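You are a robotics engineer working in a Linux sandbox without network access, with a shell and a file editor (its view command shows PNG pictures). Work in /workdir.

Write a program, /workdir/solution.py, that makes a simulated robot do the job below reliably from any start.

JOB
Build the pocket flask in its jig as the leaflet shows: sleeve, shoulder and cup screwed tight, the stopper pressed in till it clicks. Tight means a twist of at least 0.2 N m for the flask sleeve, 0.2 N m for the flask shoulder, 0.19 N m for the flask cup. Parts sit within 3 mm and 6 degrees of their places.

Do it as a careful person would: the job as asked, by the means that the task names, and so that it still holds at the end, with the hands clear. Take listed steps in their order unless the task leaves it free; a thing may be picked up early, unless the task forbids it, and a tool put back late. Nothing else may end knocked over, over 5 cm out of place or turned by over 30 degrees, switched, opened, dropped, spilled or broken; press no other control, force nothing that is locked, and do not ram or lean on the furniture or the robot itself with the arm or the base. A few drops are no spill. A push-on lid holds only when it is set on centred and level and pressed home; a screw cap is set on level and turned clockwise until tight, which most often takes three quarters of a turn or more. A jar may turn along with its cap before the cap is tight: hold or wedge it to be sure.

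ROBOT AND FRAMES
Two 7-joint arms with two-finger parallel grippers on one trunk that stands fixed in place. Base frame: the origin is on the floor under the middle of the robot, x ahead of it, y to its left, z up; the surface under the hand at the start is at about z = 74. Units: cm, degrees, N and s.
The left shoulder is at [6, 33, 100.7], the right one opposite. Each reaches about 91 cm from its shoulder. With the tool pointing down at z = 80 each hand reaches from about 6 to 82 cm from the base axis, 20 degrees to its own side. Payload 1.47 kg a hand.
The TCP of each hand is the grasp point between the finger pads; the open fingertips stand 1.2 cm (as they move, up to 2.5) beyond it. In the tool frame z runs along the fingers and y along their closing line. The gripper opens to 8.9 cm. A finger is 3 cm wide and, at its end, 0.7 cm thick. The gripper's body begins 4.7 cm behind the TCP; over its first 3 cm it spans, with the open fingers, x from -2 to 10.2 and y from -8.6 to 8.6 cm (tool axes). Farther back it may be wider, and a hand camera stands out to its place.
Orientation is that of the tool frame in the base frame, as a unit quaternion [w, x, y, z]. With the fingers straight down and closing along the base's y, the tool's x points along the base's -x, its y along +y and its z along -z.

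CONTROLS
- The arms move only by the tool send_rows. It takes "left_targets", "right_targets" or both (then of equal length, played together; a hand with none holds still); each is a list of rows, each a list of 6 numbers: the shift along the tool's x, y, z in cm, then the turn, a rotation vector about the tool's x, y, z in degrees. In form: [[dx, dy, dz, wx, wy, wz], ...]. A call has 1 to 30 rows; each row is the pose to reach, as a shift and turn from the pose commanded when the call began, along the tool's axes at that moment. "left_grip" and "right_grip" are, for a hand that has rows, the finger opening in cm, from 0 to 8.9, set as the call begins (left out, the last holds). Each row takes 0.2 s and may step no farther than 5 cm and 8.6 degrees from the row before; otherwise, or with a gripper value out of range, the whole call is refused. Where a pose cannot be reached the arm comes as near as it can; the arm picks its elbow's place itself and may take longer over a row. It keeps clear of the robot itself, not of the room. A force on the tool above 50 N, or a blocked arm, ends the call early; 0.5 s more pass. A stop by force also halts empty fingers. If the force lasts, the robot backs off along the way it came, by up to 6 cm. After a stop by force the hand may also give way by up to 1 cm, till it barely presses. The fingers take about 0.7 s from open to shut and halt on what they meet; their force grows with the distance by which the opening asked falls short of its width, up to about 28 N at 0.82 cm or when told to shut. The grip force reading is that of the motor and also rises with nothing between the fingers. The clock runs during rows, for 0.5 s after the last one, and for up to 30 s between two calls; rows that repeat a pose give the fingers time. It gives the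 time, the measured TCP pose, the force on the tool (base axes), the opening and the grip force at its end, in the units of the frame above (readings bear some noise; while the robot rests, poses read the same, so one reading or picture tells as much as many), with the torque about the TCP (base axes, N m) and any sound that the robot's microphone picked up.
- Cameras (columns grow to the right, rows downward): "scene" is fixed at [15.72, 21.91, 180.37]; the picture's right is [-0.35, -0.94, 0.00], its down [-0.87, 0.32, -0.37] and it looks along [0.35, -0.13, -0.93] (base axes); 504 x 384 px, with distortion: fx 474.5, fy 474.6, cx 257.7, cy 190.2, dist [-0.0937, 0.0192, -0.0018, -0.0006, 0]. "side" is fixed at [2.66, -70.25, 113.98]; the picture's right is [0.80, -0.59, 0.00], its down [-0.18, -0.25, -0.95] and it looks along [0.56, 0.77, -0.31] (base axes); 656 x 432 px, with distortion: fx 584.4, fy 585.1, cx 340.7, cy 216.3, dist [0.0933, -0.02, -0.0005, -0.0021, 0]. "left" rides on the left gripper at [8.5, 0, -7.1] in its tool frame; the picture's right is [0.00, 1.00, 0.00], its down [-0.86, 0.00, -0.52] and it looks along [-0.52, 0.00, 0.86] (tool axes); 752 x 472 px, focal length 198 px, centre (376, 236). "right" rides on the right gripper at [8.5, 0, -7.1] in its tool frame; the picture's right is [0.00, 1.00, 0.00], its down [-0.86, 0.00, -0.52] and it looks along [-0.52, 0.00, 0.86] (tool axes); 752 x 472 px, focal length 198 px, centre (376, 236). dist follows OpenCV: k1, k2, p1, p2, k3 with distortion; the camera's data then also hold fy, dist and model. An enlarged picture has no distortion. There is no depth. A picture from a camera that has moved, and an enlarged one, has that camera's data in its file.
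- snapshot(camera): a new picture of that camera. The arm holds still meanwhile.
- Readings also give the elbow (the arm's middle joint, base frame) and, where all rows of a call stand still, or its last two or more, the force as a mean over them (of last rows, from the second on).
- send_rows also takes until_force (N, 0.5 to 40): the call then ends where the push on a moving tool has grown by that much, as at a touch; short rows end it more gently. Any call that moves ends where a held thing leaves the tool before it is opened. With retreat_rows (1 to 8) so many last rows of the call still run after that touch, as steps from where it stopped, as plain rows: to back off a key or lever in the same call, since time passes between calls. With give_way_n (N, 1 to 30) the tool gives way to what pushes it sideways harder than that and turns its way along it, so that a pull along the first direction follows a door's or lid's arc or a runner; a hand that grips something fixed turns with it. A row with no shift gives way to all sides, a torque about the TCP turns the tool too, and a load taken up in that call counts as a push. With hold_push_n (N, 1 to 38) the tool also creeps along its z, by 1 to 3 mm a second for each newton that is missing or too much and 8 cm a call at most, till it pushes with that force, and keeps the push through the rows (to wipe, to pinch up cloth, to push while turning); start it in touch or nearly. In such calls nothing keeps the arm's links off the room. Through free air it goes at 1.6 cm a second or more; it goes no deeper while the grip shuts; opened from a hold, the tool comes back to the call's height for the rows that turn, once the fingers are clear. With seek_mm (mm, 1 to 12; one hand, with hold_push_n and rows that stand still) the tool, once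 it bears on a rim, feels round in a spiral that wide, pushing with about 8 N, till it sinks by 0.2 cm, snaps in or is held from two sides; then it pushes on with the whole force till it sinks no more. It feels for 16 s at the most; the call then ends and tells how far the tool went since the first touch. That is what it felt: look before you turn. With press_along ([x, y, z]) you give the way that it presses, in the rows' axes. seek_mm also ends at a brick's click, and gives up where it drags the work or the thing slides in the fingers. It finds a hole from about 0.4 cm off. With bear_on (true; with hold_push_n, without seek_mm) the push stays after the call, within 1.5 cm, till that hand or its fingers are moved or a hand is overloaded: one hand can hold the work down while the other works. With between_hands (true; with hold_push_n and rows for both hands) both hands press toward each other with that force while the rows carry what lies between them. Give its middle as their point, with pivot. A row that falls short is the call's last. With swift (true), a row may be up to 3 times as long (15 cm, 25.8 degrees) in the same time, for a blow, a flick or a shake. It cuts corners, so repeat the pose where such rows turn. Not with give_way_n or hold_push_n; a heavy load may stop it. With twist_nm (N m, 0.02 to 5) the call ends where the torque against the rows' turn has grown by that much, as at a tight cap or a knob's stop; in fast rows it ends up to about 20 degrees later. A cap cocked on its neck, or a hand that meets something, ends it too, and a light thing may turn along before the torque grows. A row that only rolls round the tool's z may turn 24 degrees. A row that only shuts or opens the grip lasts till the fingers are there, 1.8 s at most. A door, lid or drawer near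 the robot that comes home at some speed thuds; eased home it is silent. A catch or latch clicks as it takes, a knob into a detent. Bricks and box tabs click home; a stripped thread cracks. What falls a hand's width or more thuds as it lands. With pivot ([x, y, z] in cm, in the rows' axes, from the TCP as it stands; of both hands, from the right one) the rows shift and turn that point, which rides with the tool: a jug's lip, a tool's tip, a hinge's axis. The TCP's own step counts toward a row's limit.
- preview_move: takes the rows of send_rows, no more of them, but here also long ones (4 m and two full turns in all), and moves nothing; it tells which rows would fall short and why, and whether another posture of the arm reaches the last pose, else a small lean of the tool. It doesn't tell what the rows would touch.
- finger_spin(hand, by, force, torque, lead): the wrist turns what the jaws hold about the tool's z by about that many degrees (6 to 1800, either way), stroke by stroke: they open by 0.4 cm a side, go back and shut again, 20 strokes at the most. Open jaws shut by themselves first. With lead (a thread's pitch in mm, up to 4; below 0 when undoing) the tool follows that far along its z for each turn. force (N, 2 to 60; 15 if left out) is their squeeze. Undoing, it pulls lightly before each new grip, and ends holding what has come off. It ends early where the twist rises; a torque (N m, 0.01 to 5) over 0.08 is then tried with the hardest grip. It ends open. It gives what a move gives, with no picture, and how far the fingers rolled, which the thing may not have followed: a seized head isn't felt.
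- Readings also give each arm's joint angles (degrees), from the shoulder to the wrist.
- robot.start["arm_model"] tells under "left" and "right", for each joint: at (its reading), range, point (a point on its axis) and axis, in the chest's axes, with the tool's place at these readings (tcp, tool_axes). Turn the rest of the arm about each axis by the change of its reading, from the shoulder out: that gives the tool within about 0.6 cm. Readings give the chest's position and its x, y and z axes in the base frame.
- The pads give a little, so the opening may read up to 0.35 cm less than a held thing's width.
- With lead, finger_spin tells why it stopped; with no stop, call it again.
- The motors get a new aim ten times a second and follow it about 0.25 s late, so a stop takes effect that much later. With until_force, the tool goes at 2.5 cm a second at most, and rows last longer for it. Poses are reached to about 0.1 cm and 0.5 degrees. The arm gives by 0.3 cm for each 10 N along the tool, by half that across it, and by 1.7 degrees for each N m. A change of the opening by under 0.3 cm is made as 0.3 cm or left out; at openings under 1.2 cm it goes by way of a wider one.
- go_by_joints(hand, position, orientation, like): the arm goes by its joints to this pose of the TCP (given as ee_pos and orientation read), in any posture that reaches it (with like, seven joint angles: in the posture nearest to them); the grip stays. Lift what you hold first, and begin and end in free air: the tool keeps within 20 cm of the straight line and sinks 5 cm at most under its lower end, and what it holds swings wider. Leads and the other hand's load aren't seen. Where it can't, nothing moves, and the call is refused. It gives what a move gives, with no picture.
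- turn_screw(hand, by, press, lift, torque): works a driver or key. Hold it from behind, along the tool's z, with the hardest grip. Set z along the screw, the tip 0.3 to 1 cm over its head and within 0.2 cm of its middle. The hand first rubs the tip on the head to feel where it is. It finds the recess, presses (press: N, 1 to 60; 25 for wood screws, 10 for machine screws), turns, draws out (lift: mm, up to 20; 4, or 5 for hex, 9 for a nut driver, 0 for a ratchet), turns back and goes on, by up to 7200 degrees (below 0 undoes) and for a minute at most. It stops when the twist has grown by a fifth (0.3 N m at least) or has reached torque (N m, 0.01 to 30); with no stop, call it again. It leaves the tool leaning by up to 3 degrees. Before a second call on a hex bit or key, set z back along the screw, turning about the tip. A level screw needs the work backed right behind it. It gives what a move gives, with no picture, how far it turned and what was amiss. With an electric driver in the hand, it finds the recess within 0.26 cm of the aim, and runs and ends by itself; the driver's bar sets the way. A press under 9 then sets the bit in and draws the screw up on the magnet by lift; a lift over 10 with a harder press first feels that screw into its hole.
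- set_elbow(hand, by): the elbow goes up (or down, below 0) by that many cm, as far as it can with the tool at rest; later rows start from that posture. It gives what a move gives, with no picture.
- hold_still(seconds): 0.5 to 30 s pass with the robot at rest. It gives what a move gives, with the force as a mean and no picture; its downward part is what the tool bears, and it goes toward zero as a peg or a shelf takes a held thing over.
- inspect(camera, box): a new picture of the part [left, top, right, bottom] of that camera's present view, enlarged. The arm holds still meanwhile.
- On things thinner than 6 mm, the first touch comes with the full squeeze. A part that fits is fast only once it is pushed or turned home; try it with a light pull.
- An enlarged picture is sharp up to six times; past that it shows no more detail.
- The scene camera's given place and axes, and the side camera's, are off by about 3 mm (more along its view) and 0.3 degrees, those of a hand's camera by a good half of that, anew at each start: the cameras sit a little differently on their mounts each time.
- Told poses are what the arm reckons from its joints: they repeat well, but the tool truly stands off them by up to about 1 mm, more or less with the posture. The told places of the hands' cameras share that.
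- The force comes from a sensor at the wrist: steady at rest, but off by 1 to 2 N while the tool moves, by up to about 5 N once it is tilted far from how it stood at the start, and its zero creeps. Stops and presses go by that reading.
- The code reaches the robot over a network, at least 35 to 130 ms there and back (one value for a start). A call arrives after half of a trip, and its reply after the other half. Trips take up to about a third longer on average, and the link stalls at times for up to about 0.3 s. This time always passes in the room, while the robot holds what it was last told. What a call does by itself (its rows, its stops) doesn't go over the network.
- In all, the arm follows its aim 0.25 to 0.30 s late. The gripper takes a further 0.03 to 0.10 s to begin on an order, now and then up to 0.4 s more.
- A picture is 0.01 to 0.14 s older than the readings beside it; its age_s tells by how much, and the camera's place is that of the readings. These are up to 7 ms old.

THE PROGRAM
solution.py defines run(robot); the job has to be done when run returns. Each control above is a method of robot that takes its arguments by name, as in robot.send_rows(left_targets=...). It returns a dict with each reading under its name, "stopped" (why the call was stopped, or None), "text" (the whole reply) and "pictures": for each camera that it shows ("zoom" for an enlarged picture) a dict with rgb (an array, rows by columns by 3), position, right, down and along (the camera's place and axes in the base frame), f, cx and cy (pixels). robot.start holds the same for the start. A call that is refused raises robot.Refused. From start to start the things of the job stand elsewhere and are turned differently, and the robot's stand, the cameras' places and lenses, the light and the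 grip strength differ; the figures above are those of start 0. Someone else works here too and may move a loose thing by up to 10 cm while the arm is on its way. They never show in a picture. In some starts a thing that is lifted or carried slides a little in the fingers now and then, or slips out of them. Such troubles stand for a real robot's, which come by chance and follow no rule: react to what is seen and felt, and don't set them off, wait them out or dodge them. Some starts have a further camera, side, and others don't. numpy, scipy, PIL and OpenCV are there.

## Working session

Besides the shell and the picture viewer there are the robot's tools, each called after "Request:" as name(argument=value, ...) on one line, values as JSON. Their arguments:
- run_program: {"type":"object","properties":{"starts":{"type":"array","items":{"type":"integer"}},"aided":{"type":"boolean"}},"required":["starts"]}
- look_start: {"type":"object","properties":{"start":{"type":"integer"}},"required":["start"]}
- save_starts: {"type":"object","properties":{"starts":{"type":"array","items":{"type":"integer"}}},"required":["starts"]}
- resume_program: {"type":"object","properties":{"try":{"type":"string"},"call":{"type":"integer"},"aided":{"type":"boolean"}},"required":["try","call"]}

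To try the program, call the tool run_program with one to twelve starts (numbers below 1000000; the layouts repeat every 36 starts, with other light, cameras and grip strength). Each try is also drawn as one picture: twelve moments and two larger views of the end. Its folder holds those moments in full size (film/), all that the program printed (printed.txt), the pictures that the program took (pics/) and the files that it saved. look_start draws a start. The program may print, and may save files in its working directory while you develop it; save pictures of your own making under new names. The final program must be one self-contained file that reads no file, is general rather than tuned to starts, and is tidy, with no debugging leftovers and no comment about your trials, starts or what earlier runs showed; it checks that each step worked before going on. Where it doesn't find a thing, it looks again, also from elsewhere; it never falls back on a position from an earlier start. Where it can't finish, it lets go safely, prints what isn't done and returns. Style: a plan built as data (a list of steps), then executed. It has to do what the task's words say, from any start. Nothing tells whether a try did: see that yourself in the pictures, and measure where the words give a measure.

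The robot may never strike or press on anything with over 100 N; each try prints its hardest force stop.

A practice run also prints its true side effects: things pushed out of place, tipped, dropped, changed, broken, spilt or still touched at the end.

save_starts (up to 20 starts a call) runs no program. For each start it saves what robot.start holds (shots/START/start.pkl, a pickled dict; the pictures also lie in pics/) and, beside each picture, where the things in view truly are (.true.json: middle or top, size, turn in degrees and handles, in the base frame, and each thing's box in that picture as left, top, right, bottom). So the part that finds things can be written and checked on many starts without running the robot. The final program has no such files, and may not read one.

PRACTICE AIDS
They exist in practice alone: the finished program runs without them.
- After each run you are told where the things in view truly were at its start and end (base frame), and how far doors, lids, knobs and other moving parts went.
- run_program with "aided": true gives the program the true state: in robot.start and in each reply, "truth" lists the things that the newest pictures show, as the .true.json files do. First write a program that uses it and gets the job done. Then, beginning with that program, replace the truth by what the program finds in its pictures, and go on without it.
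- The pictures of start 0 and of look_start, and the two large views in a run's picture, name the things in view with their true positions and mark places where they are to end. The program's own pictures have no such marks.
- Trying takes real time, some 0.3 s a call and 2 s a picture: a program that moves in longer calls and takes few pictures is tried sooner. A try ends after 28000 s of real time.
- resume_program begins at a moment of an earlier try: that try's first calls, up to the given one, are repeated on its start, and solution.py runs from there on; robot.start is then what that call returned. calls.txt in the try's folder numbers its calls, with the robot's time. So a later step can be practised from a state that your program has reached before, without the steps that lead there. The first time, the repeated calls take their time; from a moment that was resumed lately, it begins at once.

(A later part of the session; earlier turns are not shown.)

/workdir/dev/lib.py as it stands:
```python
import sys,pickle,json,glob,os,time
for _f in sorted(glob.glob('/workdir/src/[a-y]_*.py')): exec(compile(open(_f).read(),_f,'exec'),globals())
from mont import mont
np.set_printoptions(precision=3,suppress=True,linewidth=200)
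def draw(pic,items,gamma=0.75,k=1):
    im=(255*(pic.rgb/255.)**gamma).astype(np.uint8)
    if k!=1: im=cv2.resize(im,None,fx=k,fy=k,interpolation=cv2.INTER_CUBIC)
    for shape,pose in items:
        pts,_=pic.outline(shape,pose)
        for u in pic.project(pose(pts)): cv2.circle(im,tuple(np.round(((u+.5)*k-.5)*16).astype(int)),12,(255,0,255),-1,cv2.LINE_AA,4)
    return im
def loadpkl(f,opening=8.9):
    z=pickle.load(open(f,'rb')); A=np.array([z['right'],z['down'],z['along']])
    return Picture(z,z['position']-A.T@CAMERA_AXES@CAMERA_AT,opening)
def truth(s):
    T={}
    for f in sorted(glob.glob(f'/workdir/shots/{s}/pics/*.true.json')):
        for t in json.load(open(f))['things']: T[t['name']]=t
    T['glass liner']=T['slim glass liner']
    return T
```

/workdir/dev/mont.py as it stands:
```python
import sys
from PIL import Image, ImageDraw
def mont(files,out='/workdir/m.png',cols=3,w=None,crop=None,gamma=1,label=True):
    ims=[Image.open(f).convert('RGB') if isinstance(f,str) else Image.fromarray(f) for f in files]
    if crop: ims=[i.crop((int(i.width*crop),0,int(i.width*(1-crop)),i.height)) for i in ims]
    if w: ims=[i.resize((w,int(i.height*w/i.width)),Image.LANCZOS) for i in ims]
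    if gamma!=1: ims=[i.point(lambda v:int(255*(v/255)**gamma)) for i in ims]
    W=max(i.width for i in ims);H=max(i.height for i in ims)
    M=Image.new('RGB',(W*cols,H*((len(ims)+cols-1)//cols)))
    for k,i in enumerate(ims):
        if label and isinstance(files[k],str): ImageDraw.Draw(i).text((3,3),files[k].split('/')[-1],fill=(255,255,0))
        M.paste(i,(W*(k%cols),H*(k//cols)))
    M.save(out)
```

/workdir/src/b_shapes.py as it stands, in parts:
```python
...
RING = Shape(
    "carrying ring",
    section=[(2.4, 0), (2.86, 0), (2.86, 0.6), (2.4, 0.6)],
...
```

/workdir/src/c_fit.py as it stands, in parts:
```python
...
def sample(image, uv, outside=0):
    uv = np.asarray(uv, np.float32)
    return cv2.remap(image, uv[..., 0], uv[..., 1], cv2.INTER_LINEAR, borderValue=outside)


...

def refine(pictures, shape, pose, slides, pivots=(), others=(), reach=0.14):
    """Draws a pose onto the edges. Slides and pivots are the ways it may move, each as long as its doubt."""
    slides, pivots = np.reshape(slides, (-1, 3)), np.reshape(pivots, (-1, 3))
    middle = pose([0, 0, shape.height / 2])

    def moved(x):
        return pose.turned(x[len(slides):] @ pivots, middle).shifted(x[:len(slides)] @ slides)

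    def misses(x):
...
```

View /workdir/m.png

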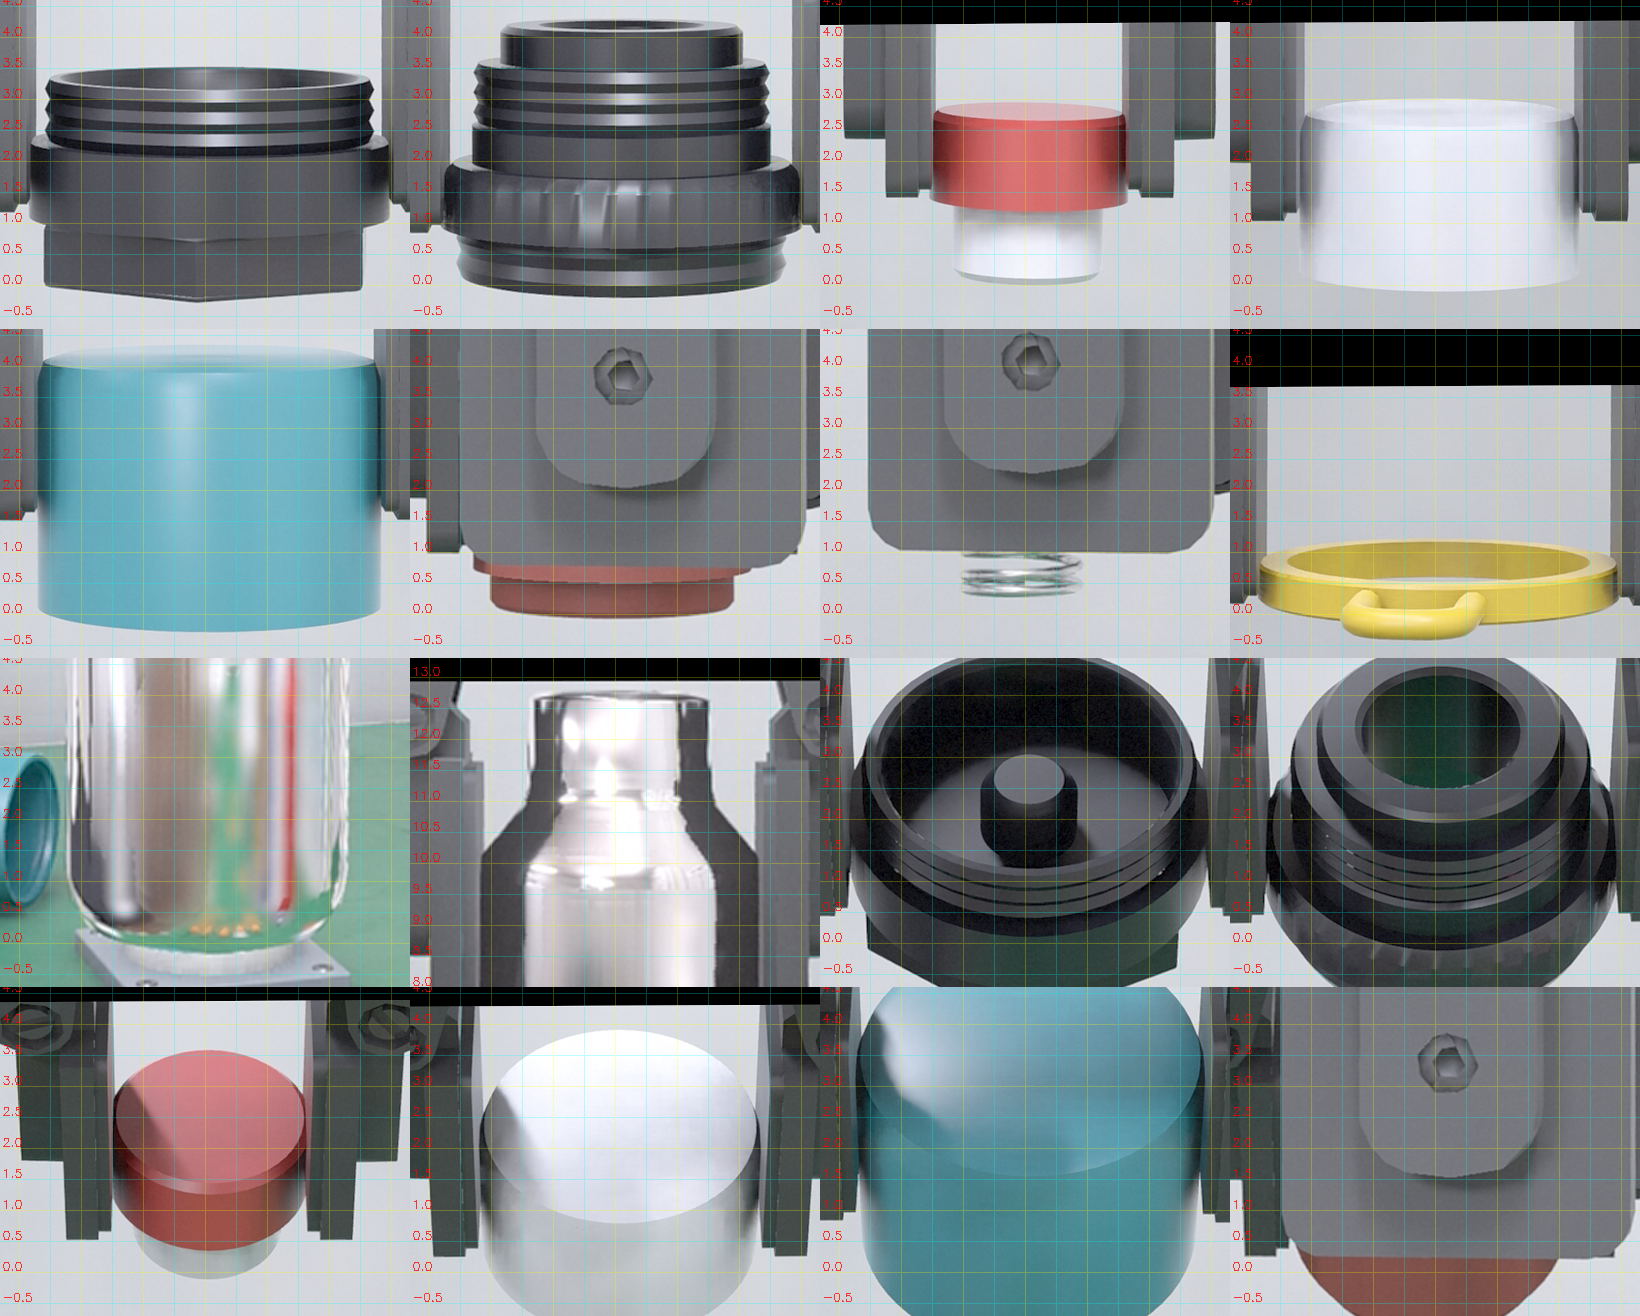

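```bash
cd /workdir/dev; cat > t3.py <<'E'
from lib import *
def proj(p,P):
    d=P-p['position']; z=d@p['along']; x=d@p['right']/z; y=d@p['down']/z
    if 'dist' in p:
        r2=np.minimum(x*x+y*y,1.5); s=1+p['dist'][0]*r2+p['dist'][1]*r2*r2; x=x*s;y=y*s
    return np.stack([p['cx']+p['f']*x,p['cy']+p['f']*y],-1).astype(np.float32)
def orth(s,cam,z,xr,yr,k):
    p=pickle.load(open(f'/workdir/shots/{s}/start.pkl','rb'))['pictures'][cam]
    J=np.array(truth(s)['carrying ring']['centre'])+[-6.15,24.5,0]
    y,x=np.meshgrid(np.arange(yr[1],yr[0],-1/k),np.arange(xr[1],xr[0],-1/k))
    im=sample(p['rgb'],proj(p,np.stack([x+J[0],y+J[1],z+0*x],-1))); im=(255*(im/255)**0.6).astype(np.uint8)
    for v in range(yr[0],yr[1],10):
        c=int((yr[1]-v)*k); cv2.line(im,(c,0),(c,8),(255,255,0)); cv2.putText(im,str(v),(c-8,20),0,.35,(255,255,0)); im[::6,c]=(255,255,0)
    for v in range(xr[0],xr[1],10):
        c=int((xr[1]-v)*k); cv2.putText(im,str(v),(0,c),0,.35,(255,255,0)); im[c-1,::6]=(255,255,0)
    return im
mont([orth(2,'scene',74,(-50,60),(-80,80),4.5),orth(6,'scene',74,(-50,60),(-80,80),4.5),orth(2,'left',0,(-90,20),(-60,100),4.5),orth(0,'left',0,(-90,20),(-60,100),4.5)],cols=2)
E
python3 t3.py
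```

```text
Traceback (most recent call last):
  File "/workdir/dev/t3.py", line 17, in <module>
    mont([orth(2,'scene',74,(-50,60),(-80,80),4.5),orth(6,'scene',74,(-50,60),(-80,80),4.5),orth(2,'left',0,(-90,20),(-60,100),4.5),orth(0,'left',0,(-90,20),(-60,100),4.5)],cols=2)
          ~~~~^^^^^^^^^^^^^^^^^^^^^^^^^^^^^^^^^^^^
  File "/workdir/dev/t3.py", line 13, in orth
    c=int((yr[1]-v)*k); cv2.line(im,(c,0),(c,8),(255,255,0)); cv2.putText(im,str(v),(c-8,20),0,.35,(255,255,0)); im[::6,c]=(255,255,0)
                                                                                                                 ~~^^^^^^^
IndexError: index 720 is out of bounds for axis 1 with size 720
```

View /workdir/m.png

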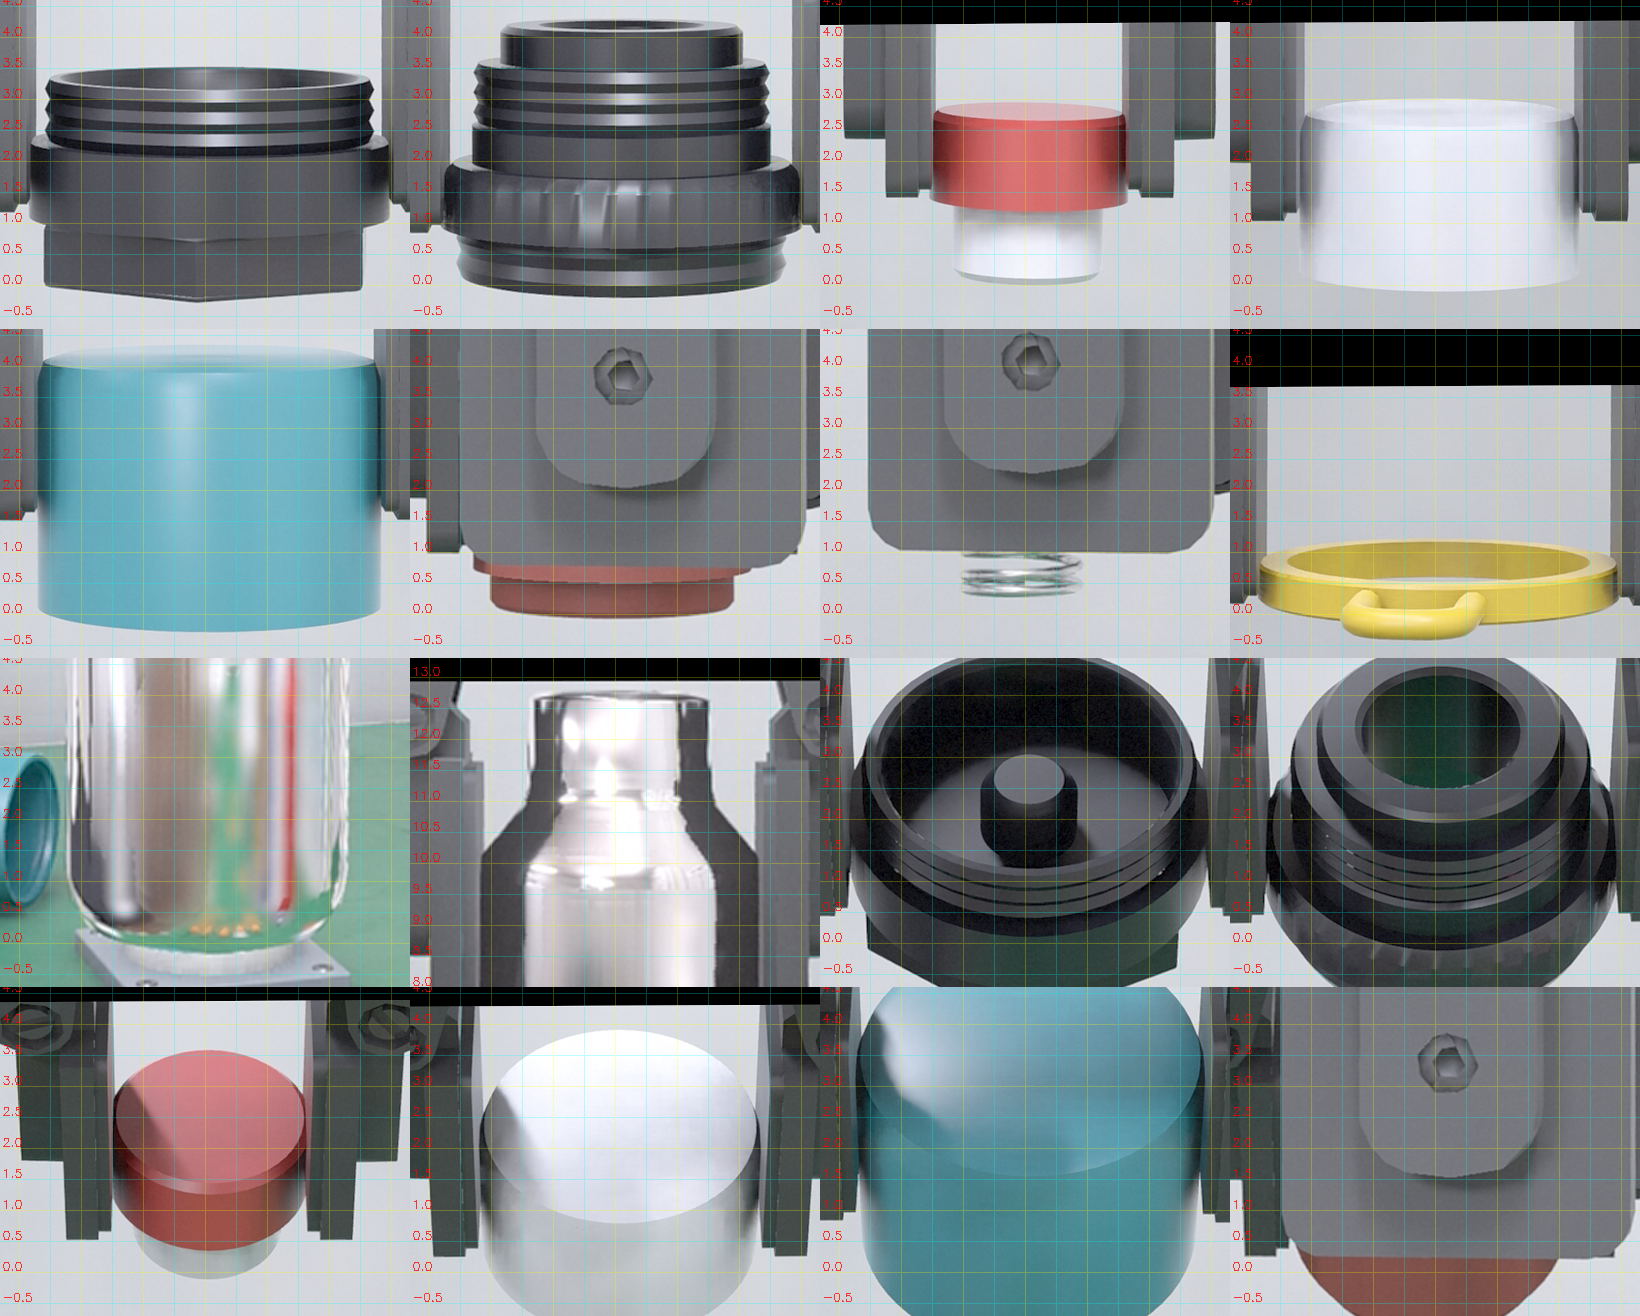

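```bash
cd /workdir; ls; cat src/a_geom.py src/b_shapes.py
```

```text
__pycache__
dev
m.png
m2.png
pics
runs
shots
show_truth.py
solution.py
src
start0
"""Builds the pocket flask in its jig, in the leaflet's order. Units: cm, degrees, N, N m."""
from dataclasses import dataclass, field
from functools import cached_property
from itertools import product

import cv2
import numpy as np
from scipy import ndimage
from scipy.optimize import least_squares
from scipy.spatial.transform import Rotation

X, Y, Z = np.eye(3)
BENCH = 74.0


# ---------------------------------------------------------------- geometry

def turn(vector):
    """Rotation matrix of a rotation vector in degrees."""
    return Rotation.from_rotvec(np.array(vector, float), degrees=True).as_matrix()


def unit(v):
    return v / np.maximum(np.linalg.norm(v, axis=-1, keepdims=True), 1e-9)


def wrap(angle, period=360):
    return (angle + period / 2) % period - period / 2


def heading(v):
    return float(np.degrees(np.arctan2(v[1], v[0])))


def angle_between(a, b):
    return float(np.degrees(np.arccos(np.clip(unit(a) @ unit(b), -1, 1))))


def span(reach, step):
    """Even steps from -reach to reach, with zero among them."""
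    return step * np.arange(-int(reach / step), int(reach / step) + 1)


@dataclass(frozen=True, eq=False)
class Pose:
    p: np.ndarray
    R: np.ndarray = field(default_factory=lambda: np.eye(3))

    def __call__(self, points):
        return np.asarray(points, float) @ self.R.T + self.p

    def __matmul__(self, other):
        return Pose(self(other.p), self.R @ other.R)

    @property
    def inverse(self):
        return Pose(-self.p @ self.R, self.R.T)

    @property
    def axis(self):
        return self.R[:, 2]

    def shifted(self, by):
        return Pose(self.p + by, self.R)

    def turned(self, vector, about):
        rotation = turn(vector)
        return Pose(about + rotation @ (self.p - about), rotation @ self.R)


def attitude(yaw, tilt=0.0):
    """Tool axes: fingers down, turned by yaw, then swung toward the camera's side by tilt."""
    return turn(yaw * Z) @ np.diag([-1.0, 1.0, -1.0]) @ turn(tilt * Y)


# ---------------------------------------------------------------- the things on the bench

@dataclass(eq=False)
class Shape:
    """A turned body. Its frame has the origin in the middle of its underside and z up."""
    name: str
    section: list           # closed half section as (radius, height) corners
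    rims: list              # the corners that show as edges in a picture
    walls: list = ()        # pairs of corners whose surface shows as an outline
    lines: list = ()        # straight edges, as pairs of points
    period: float = 0       # it looks the same after this turn; 0 for any turn

    @cached_property
    def radius(self):
        return max(r for r, _ in self.section)

    @cached_property
    def height(self):
        return max(z for _, z in self.section)

    @cached_property
    def _filled(self):
        grid = np.zeros((int(self.height * 50) + 5, int(self.radius * 50) + 3), np.uint8)
        cv2.fillPoly(grid, [np.int32(np.round(np.array(self.section) * 50 + [0, 2]))], 1)
        return cv2.erode(grid, np.ones((3, 3), np.uint8)) > 0

    def hides(self, points, eye):
        """Which of the points this body hides from the eye, both given in its frame."""
        along = np.arange(0.12, np.hypot(2 * self.radius, self.height), 0.05)
        ray = points[:, None] + along[:, None] * unit(eye - points)[:, None]
        rows, columns = self._filled.shape
        row = np.clip(np.round(ray[..., 2] * 50).astype(int) + 2, 0, rows - 1)
        column = np.minimum(np.round(np.hypot(ray[..., 0], ray[..., 1]) * 50).astype(int), columns - 1)
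        return self._filled[row, column].any(1)

    def edges(self, eye, gap=0.15):
        """Points and directions of the edges that show from the eye, in the body's frame."""
        points, ways, lines = [], [], list(self.lines)
        for r, z in self.rims:
            a = np.linspace(0, 2 * np.pi, max(32, int(2 * np.pi * r / gap)), endpoint=False)
            points.append(np.c_[r * np.cos(a), r * np.sin(a), z + 0 * a])
            ways.append(np.c_[-np.sin(a), np.cos(a), 0 * a])
        for (r0, z0), (r1, z1) in self.walls:
            cosine = (r0 + (eye[2] - z0) * (r1 - r0) / (z1 - z0)) / max(np.hypot(*eye[:2]), 1e-6)
            if abs(cosine) < 0.95:
                for a in np.arctan2(eye[1], eye[0]) + np.arccos(cosine) * np.array([-1, 1]):
                    lines.append([(r * np.cos(a), r * np.sin(a), z) for r, z in ((r0, z0), (r1, z1))])
        for a, b in np.array(lines, float):
            count = max(2, int(np.linalg.norm(b - a) / gap))
            points.append(a + np.linspace(0.1, 0.9, count)[:, None] * (b - a))
            ways.append(np.tile(unit(b - a), (count, 1)))
        points, ways = np.concatenate(points), np.concatenate(ways)
        shown = ~self.hides(points, eye)
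        return points[shown], ways[shown]


def hexagon(radius, z):
    corners = [(radius * np.cos(a), radius * np.sin(a), z) for a in np.radians(np.arange(0, 361, 60))]
    return list(zip(corners, corners[1:]))


def oblong(x0, x1, y0, y1, z):
    corners = [(x0, y0, z), (x1, y0, z), (x1, y1, z), (x0, y1, z), (x0, y0, z)]
    return list(zip(corners, corners[1:]))


JIG = Shape(
    "jig",
    section=[(0, 0), (3.99, 0), (3.99, 2.0), (2.97, 2.0), (2.97, 1.2), (0, 1.2)],
    rims=[(3.99, 2.0)], lines=hexagon(2.955, 2.0), period=60)
FOOT = Shape(
    "flask foot",
    section=[(0, 0), (2.48, 0), (2.48, 0.9), (2.88, 0.9), (2.88, 2.2), (2.62, 2.2), (2.62, 3.1), (2.54, 3.2),
             (2.39, 3.2), (2.31, 2.95), (2.31, 1.7), (0.76, 1.7), (0.76, 2.3), (0.55, 2.6), (0, 2.6)],
    rims=[(2.88, 2.2), (2.62, 3.1), (2.54, 3.2), (2.39, 3.2), (2.31, 1.7), (0.55, 2.6)],
    lines=hexagon(2.88, 0), period=60)
SPRING = Shape(
    "foot spring",
    section=[(0.83, 0), (0.95, 0), (0.95, 1.6), (0.83, 1.6)],
    rims=[(0.82, 1.55), (0.95, 1.55), (0.95, 0.05)], walls=[((0.95, 0), (0.95, 1.6))])
CUSHION = Shape(
    "liner cushion",
    section=[(0, 0), (2.26, 0), (2.26, 0.5), (2.61, 0.5), (2.61, 2.2), (2.41, 2.2), (2.35, 0.7), (0, 0.7)],
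    rims=[(2.61, 2.2), (2.41, 2.2), (2.61, 0.5)], walls=[((2.61, 0.5), (2.61, 2.2))])
LINER = Shape(
    "glass liner",
    section=[(0, 0), (1.9, 0), (2.3, 0.5), (2.3, 9.5), (1.5, 10.7), (1.5, 12.35), (1.41, 12.5), (1.2, 12.5),
             (1.1, 12.35), (1.1, 9), (0, 9)],
    rims=[(1.41, 12.5), (1.1, 12.35), (2.3, 9.5), (2.3, 0.5)],
    walls=[((2.3, 0.5), (2.3, 9.5)), ((2.3, 9.5), (1.5, 10.7)), ((1.5, 10.7), (1.5, 12.35))])
SPACER = Shape(
    "spacer ring",
    section=[(2.35, 0), (2.62, 0), (2.62, 0.9), (2.47, 1.2), (1.81, 1.2), (1.81, 0.7)],
    rims=[(2.47, 1.2), (1.81, 1.2), (2.62, 0.9), (2.62, 0)])
SLEEVE = Shape(
    "flask sleeve",
    section=[(2.8, 0), (2.93, 0), (2.93, 13.4), (2.75, 13.4), (2.7, 13.2), (2.7, 0.3)],
    rims=[(2.93, 13.4), (2.75, 13.4), (2.93, 0), (2.8, 0)], walls=[((2.93, 0), (2.93, 13.4))])
SEAL = Shape(
    "neck seal",
    section=[(1.55, 0), (1.83, 0), (1.83, 0.8), (1.73, 0.9), (1.07, 0.9), (1.07, 0.6), (1.55, 0.6)],
    rims=[(1.83, 0.8), (1.73, 0.9), (1.07, 0.9), (1.83, 0)])
SHOULDER = Shape(
    "flask shoulder",
    section=[(2.3, 0), (2.64, 0), (2.64, 0.6), (2.88, 0.6), (2.88, 1.35), (2.7, 1.6), (2.37, 1.6), (2.37, 3.1),
             (2.29, 3.2), (1.93, 3.2), (1.93, 3.9), (1.84, 4.0), (1.32, 4.0), (1.23, 3.9), (1.23, 1.8), (2.3, 1.2)],
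    rims=[(2.88, 1.35), (2.7, 1.6), (2.37, 3.1), (2.29, 3.2), (1.93, 3.9), (1.84, 4.0), (1.32, 4.0), (1.23, 3.9)])
RING = Shape(
    "carrying ring",
    section=[(2.4, 0), (2.86, 0), (2.86, 0.6), (2.4, 0.6)],
    rims=[(2.86, 0.6), (2.4, 0.6)],
    lines=[((2.9, y, 0.3), (4.4, y, 0.3)) for y in (-1.0, -0.62, 0.62, 1.0)]
    + [((x, -0.5, 0.3), (x, 0.5, 0.3)) for x in (4.62, 5.0)], period=360)
STOPPER = Shape(
    "flask stopper",
    section=[(0, 0), (1.22, 0), (1.22, 1.15), (1.6, 1.15), (1.6, 2.5), (1.49, 2.6), (0, 2.6)],
    rims=[(1.6, 2.5), (1.49, 2.6), (1.6, 1.15)], walls=[((1.6, 1.15), (1.6, 2.5))])
BEAKER = Shape(
    "inner beaker",
    section=[(2.05, 0), (2.25, 0), (2.2, 2.35), (2.11, 2.6), (0, 2.6), (0, 2.4), (2.0, 2.4)],
    rims=[(2.11, 2.6), (2.2, 2.35), (2.25, 0)], walls=[((2.25, 0), (2.2, 2.35))])
CUP = Shape(
    "flask cup",
    section=[(2.45, 0), (2.8, 0), (2.72, 3.65), (2.61, 4.0), (0, 4.0), (0, 3.8), (2.4, 3.8)],
    rims=[(2.61, 4.0), (2.72, 3.65), (2.8, 0)], walls=[((2.8, 0), (2.72, 3.65))])
```

```bash
cd /workdir; cat src/c_fit.py src/f_arm.py
```

```text
# ---------------------------------------------------------------- measuring in a picture

CAMERA_AT = np.array([8.5, 0.0, -7.1])
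CAMERA_AXES = np.array([[0, 1, 0], [-0.8562, 0, -0.5166], [-0.5166, 0, 0.8562]])
FOCAL, MIDDLE = 198.3, np.array([376.0, 236.0])


def tip_reach(opening):
    """How far the fingertips stand beyond the TCP."""
    return float(np.interp(opening, [2, 3, 4, 5, 6, 7, 8, 8.9], [2.54, 2.52, 2.44, 2.32, 2.15, 1.93, 1.63, 1.26]))


def hand_boxes(opening):
    """The gripper as boxes (low corner, high corner) in the tool frame, without the camera."""
    y, tip = opening / 2, tip_reach(opening)
    finger = [((-1.5, y, tip - 4.2), (1.5, y + 0.7, tip)),
              ((-0.7, y, tip - 4.2), (0.7, y + 1.45, tip - 1.0)),
              ((-1.5, y, -4.7), (1.5, y + 2.2, tip - 3.9)),
              ((-0.8, y, tip - 6.5), (0.8, y + 3.6, tip - 5.0)),
              ((-0.8, y, -9.0), (0.8, 5.7 + opening / 2.9, tip - 6.2))]
    other = [((a[0], -b[1], a[2]), (b[0], -a[1], b[2])) for a, b in finger]
    body = [((-2.1, -5.1, -7.7), (2.1, 5.1, -4.7)), ((-2.9, -5.1, -11.0), (2.9, 5.1, -7.7)),
            ((-5.8, -1.8, -11.7), (0, 1.8, -7.9))]
    return np.array(finger + other + body, float)


def sample(image, uv, outside=0):
    uv = np.asarray(uv, np.float32)
    return cv2.remap(image, uv[..., 0], uv[..., 1], cv2.INTER_LINEAR, borderValue=outside)


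class Picture:
    """A picture from a hand's camera, with the pose of that hand."""

    def __init__(self, shot, tcp, opening):
        axes = np.array([shot["right"], shot["down"], shot["along"]], float)
        self.axes = Rotation.from_matrix(axes).as_matrix()
        self.tool = Pose(np.array(tcp, float), self.axes.T @ CAMERA_AXES)
        self.eye = self.tool(CAMERA_AT)
        self.rgb, self.f, self.middle = shot["rgb"], shot["f"], np.array([shot["cx"], shot["cy"]])
        self.opening = opening
        self._slopes = {}

    def project(self, points):
        local = (points - self.eye) @ self.axes.T
        return self.middle + self.f * local[..., :2] / np.maximum(local[..., 2:], 0.1)

    def shows(self, points):
        """Which points lie within the frame and not behind the hand."""
        uv = self.project(points)
        inside = ((uv > 4) & (uv < np.array(self.rgb.shape[1::-1]) - 5)).all(-1)
        ray = self.tool.inverse(points) - CAMERA_AT
        ray = np.where(np.abs(ray) < 1e-6, 1e-6, ray)
        for low, high in hand_boxes(self.opening):
            a, b = (low - 0.1 - CAMERA_AT) / ray, (high + 0.1 - CAMERA_AT) / ray
            inside &= np.minimum(a, b).max(-1) > np.minimum(np.maximum(a, b).min(-1), 1)
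        return inside

    def slopes(self, blur):
        """Colour gradients along columns and rows, on a scale that favours neither dark nor light."""
        if blur not in self._slopes:
            level = np.log(cv2.GaussianBlur(self.rgb.astype(np.float32), (0, 0), blur) + 25)
            self._slopes[blur] = [cv2.Sobel(level, cv2.CV_32F, dx, 1 - dx, scale=blur / 8) for dx in (1, 0)]
        return self._slopes[blur]

    def edge_strength(self, uv, normals, blur):
        """The gradient across edges with these normals, less what runs along them."""
        gx, gy = (sample(g, uv) for g in self.slopes(blur))
        nx, ny = normals[..., :1], normals[..., 1:]
        across, along = np.linalg.norm(gx * nx + gy * ny, axis=-1), np.linalg.norm(gx * ny - gy * nx, axis=-1)
        return np.maximum(across - 1.5 * along, 0)

    def outline(self, shape, pose, others=(), gap=0.15):
        """The shape's edge points that show (in its frame), with their normals in the picture."""
        points, ways = shape.edges(pose.inverse(self.eye), gap)
        shown = self.shows(pose(points))
        for other, place in others:
            shown &= ~other.hides(place.inverse(pose(points)), place.inverse(self.eye))
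        points, ways = points[shown], ways[shown]
        along = unit(self.project(pose(points + 0.01 * ways)) - self.project(pose(points)))
        return points, along[:, ::-1] * [1, -1]


@dataclass
class Fit:
    pose: Pose
    match: float            # share of the expected edges that were found in their place


def search(picture, shape, pose, shifts, turns=((0, 0, 0),), step=0.1, others=()):
    """The best of these shifts and turns (about the shape's middle) of a pose, and its score."""
    middle = pose([0, 0, shape.height / 2])
    blur = max(1.0, round(step * picture.f / np.linalg.norm(middle - picture.eye)) / 2)
    best, best_score = pose, 0.0
    for vector in turns:
        turned = pose.turned(vector, middle)
        points, normals = picture.outline(shape, turned, others, gap=0.3)
        if len(points) < 12:
            continue
        strength = picture.edge_strength(picture.project(turned(points) + shifts[:, None]), normals, blur)
        scores = (strength / (strength + 0.04)).mean(1)
        if scores.max() > best_score:
            best, best_score = turned.shifted(shifts[scores.argmax()]), float(scores.max())
    return best, best_score


def refine(pictures, shape, pose, slides, pivots=(), others=(), reach=0.14):
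    """Draws a pose onto the edges. Slides and pivots are the ways it may move, each as long as its doubt."""
    slides, pivots = np.reshape(slides, (-1, 3)), np.reshape(pivots, (-1, 3))
    middle = pose([0, 0, shape.height / 2])

    def moved(x):
        return pose.turned(x[len(slides):] @ pivots, middle).shifted(x[:len(slides)] @ slides)

    def misses(x):
        at = moved(x)
        return np.concatenate([((picture.project(at(points)) - uv) * normals).sum(1) * scale
                               for picture, points, uv, normals, scale in found])

    x = np.zeros(len(slides) + len(pivots))
    for width in (reach, 0.09, 0.06, 0.05):
        found, expected = [], 0
        for picture in pictures:
            points, normals = picture.outline(shape, moved(x), others)
            if len(points) < 12:
                continue
            scale = np.linalg.norm(middle - picture.eye) / picture.f
            offsets = span(max(width / scale, 2.0) + 0.5, 0.5)
            uv = picture.project(moved(x)(points))
            strength = picture.edge_strength(uv[:, None] + offsets[:, None] * normals[:, None], normals[:, None], 1.0)
            before, here, after = strength[:, :-2], strength[:, 1:-1], strength[:, 2:]
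            peaks = (here >= before) & (here > after) & (here > 0.008)
            rank = peaks * here / (here + 0.02) / (1 + (offsets[1:-1] * scale / width * 1.5) ** 2)
            rows = np.flatnonzero(peaks.any(1))
            k = rank[rows].argmax(1)
            a, b, c = before[rows, k], here[rows, k], after[rows, k]
            offset = offsets[k + 1] + 0.25 * (a - c) / (a - 2 * b + c)
            found.append((picture, points[rows], uv[rows] + offset[:, None] * normals[rows], normals[rows], scale))
            expected += len(points)
        if sum(len(entry[1]) for entry in found) < 12:
            return Fit(pose, 0.0)
        noise = width / 4
        x = least_squares(lambda x: np.r_[misses(x) / noise, x], x, loss="cauchy").x
    return Fit(moved(x), float((np.abs(misses(x)) < 0.03).sum() / expected))


def grid(*ways):
    """All sums of steps along the given (direction, reach, step)."""
    return np.array([sum(steps) for steps in product(*[np.outer(span(r, s), way) for way, r, s in ways])])


# ---------------------------------------------------------------- the arms

class Trouble(Exception):
    """A step did not go as meant; it may be tried again."""


class Lost(Trouble):
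    """The part is no longer between the fingers."""


class Arm:
    def __init__(self, robot, side):
        self.robot, self.side = robot, side
        self.sign = 1 if side == "left" else -1
        self.shoulder = np.array(robot.start["arm_model"][side]["point"][0]) + robot.start["chest position"]
        self.reading = robot.start
        self.aim = self.pose        # the pose last commanded, from which rows are counted
        self.yaw, self.tilt = wrap(heading(-self.aim.R[:, 0])), 0.0

    @property
    def pose(self):
        w, x, y, z = self.reading[self.side + "_orientation"]
        return Pose(np.array(self.reading[self.side + "_ee_pos"]), Rotation.from_quat([x, y, z, w]).as_matrix())

    @property
    def opening(self):
        return self.reading[self.side + "_gripper_width"]

    @property
    def force(self):
        return np.array(self.reading.get(self.side + "_mean force", self.reading[self.side + "_force"]))

    def rows(self, poses):
        steps = [self.aim.inverse @ pose for pose in poses]
        return [np.r_[s.p, Rotation.from_matrix(s.R).as_rotvec(degrees=True)].tolist() for s in steps]

    def send(self, poses, grip=None, **options):
        """Plays poses as rows; returns why the call was stopped, if it was."""
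        options[self.side + "_targets"] = self.rows(poses)
        if grip is not None:
            options[self.side + "_grip"] = float(np.clip(grip, 0, 8.9))
        self.reading = self.robot.send_rows(**options)
        stopped = self.reading["stopped"]
        self.aim, now = poses[-1], self.pose
        astray = stopped or "hold_push_n" in options or np.linalg.norm(now.p - self.aim.p) > 0.3
        trust = 1.0 if astray else 0.25 if np.linalg.norm(self.force) < 3 else 0.0
        twist = Rotation.from_matrix(now.R @ self.aim.R.T).as_rotvec(degrees=True)
        self.aim = Pose(self.aim.p + trust * (now.p - self.aim.p), turn(trust * twist) @ self.aim.R)
        return stopped

    def path(self, stops, step=4.0):
        """Poses along straight lines through the stops, each given as (place, yaw, tilt)."""
        poses, last = [], np.r_[self.aim.p, self.yaw, self.tilt]
        for place, yaw, tilt in stops:
            goal = np.r_[place, yaw, tilt]
            way = goal - last
            count = max(1, int(np.ceil(max(np.linalg.norm(way[:3]) / step, np.linalg.norm(way[3:]) / 7.5))))
            poses += [last + way * (k + 1) / count for k in range(count)]
            last = goal
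        return poses

    def move(self, *stops, grip=None, step=4.0):
        states = self.path(stops, step)
        states += states[-1:] * 2
        for first in range(0, len(states), 30):
            chunk = states[first:first + 30]
            stopped = self.send([Pose(s[:3], attitude(*s[3:])) for s in chunk], grip)
            if stopped:
                raise Trouble(stopped)
            self.yaw, self.tilt = chunk[-1][3:]

    def grip(self, opening, rows=4):
        self.send([self.aim] * rows, opening)

    def look(self, point=None, radius=None):
        """A picture from the hand's camera: all it sees, or enlarged round a ball at this point."""
        if point is None:
            return Picture(self.robot.snapshot(camera=self.side)["pictures"][self.side], self.pose.p, self.opening)
        local = CAMERA_AXES @ (self.pose.inverse(point) - CAMERA_AT)
        stretch = np.linalg.norm(local) / local[2]
        half = np.clip(FOCAL * radius * stretch / local[2], 40, 235) * MIDDLE / MIDDLE[1]
        middle = np.clip(MIDDLE + FOCAL * local[:2] / local[2], half, 2 * MIDDLE - half)
        reply = self.robot.inspect(camera=self.side, box=[int(v) for v in np.r_[middle - half, middle + half]])
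        return Picture(reply["pictures"]["zoom"], self.pose.p, self.opening)
```

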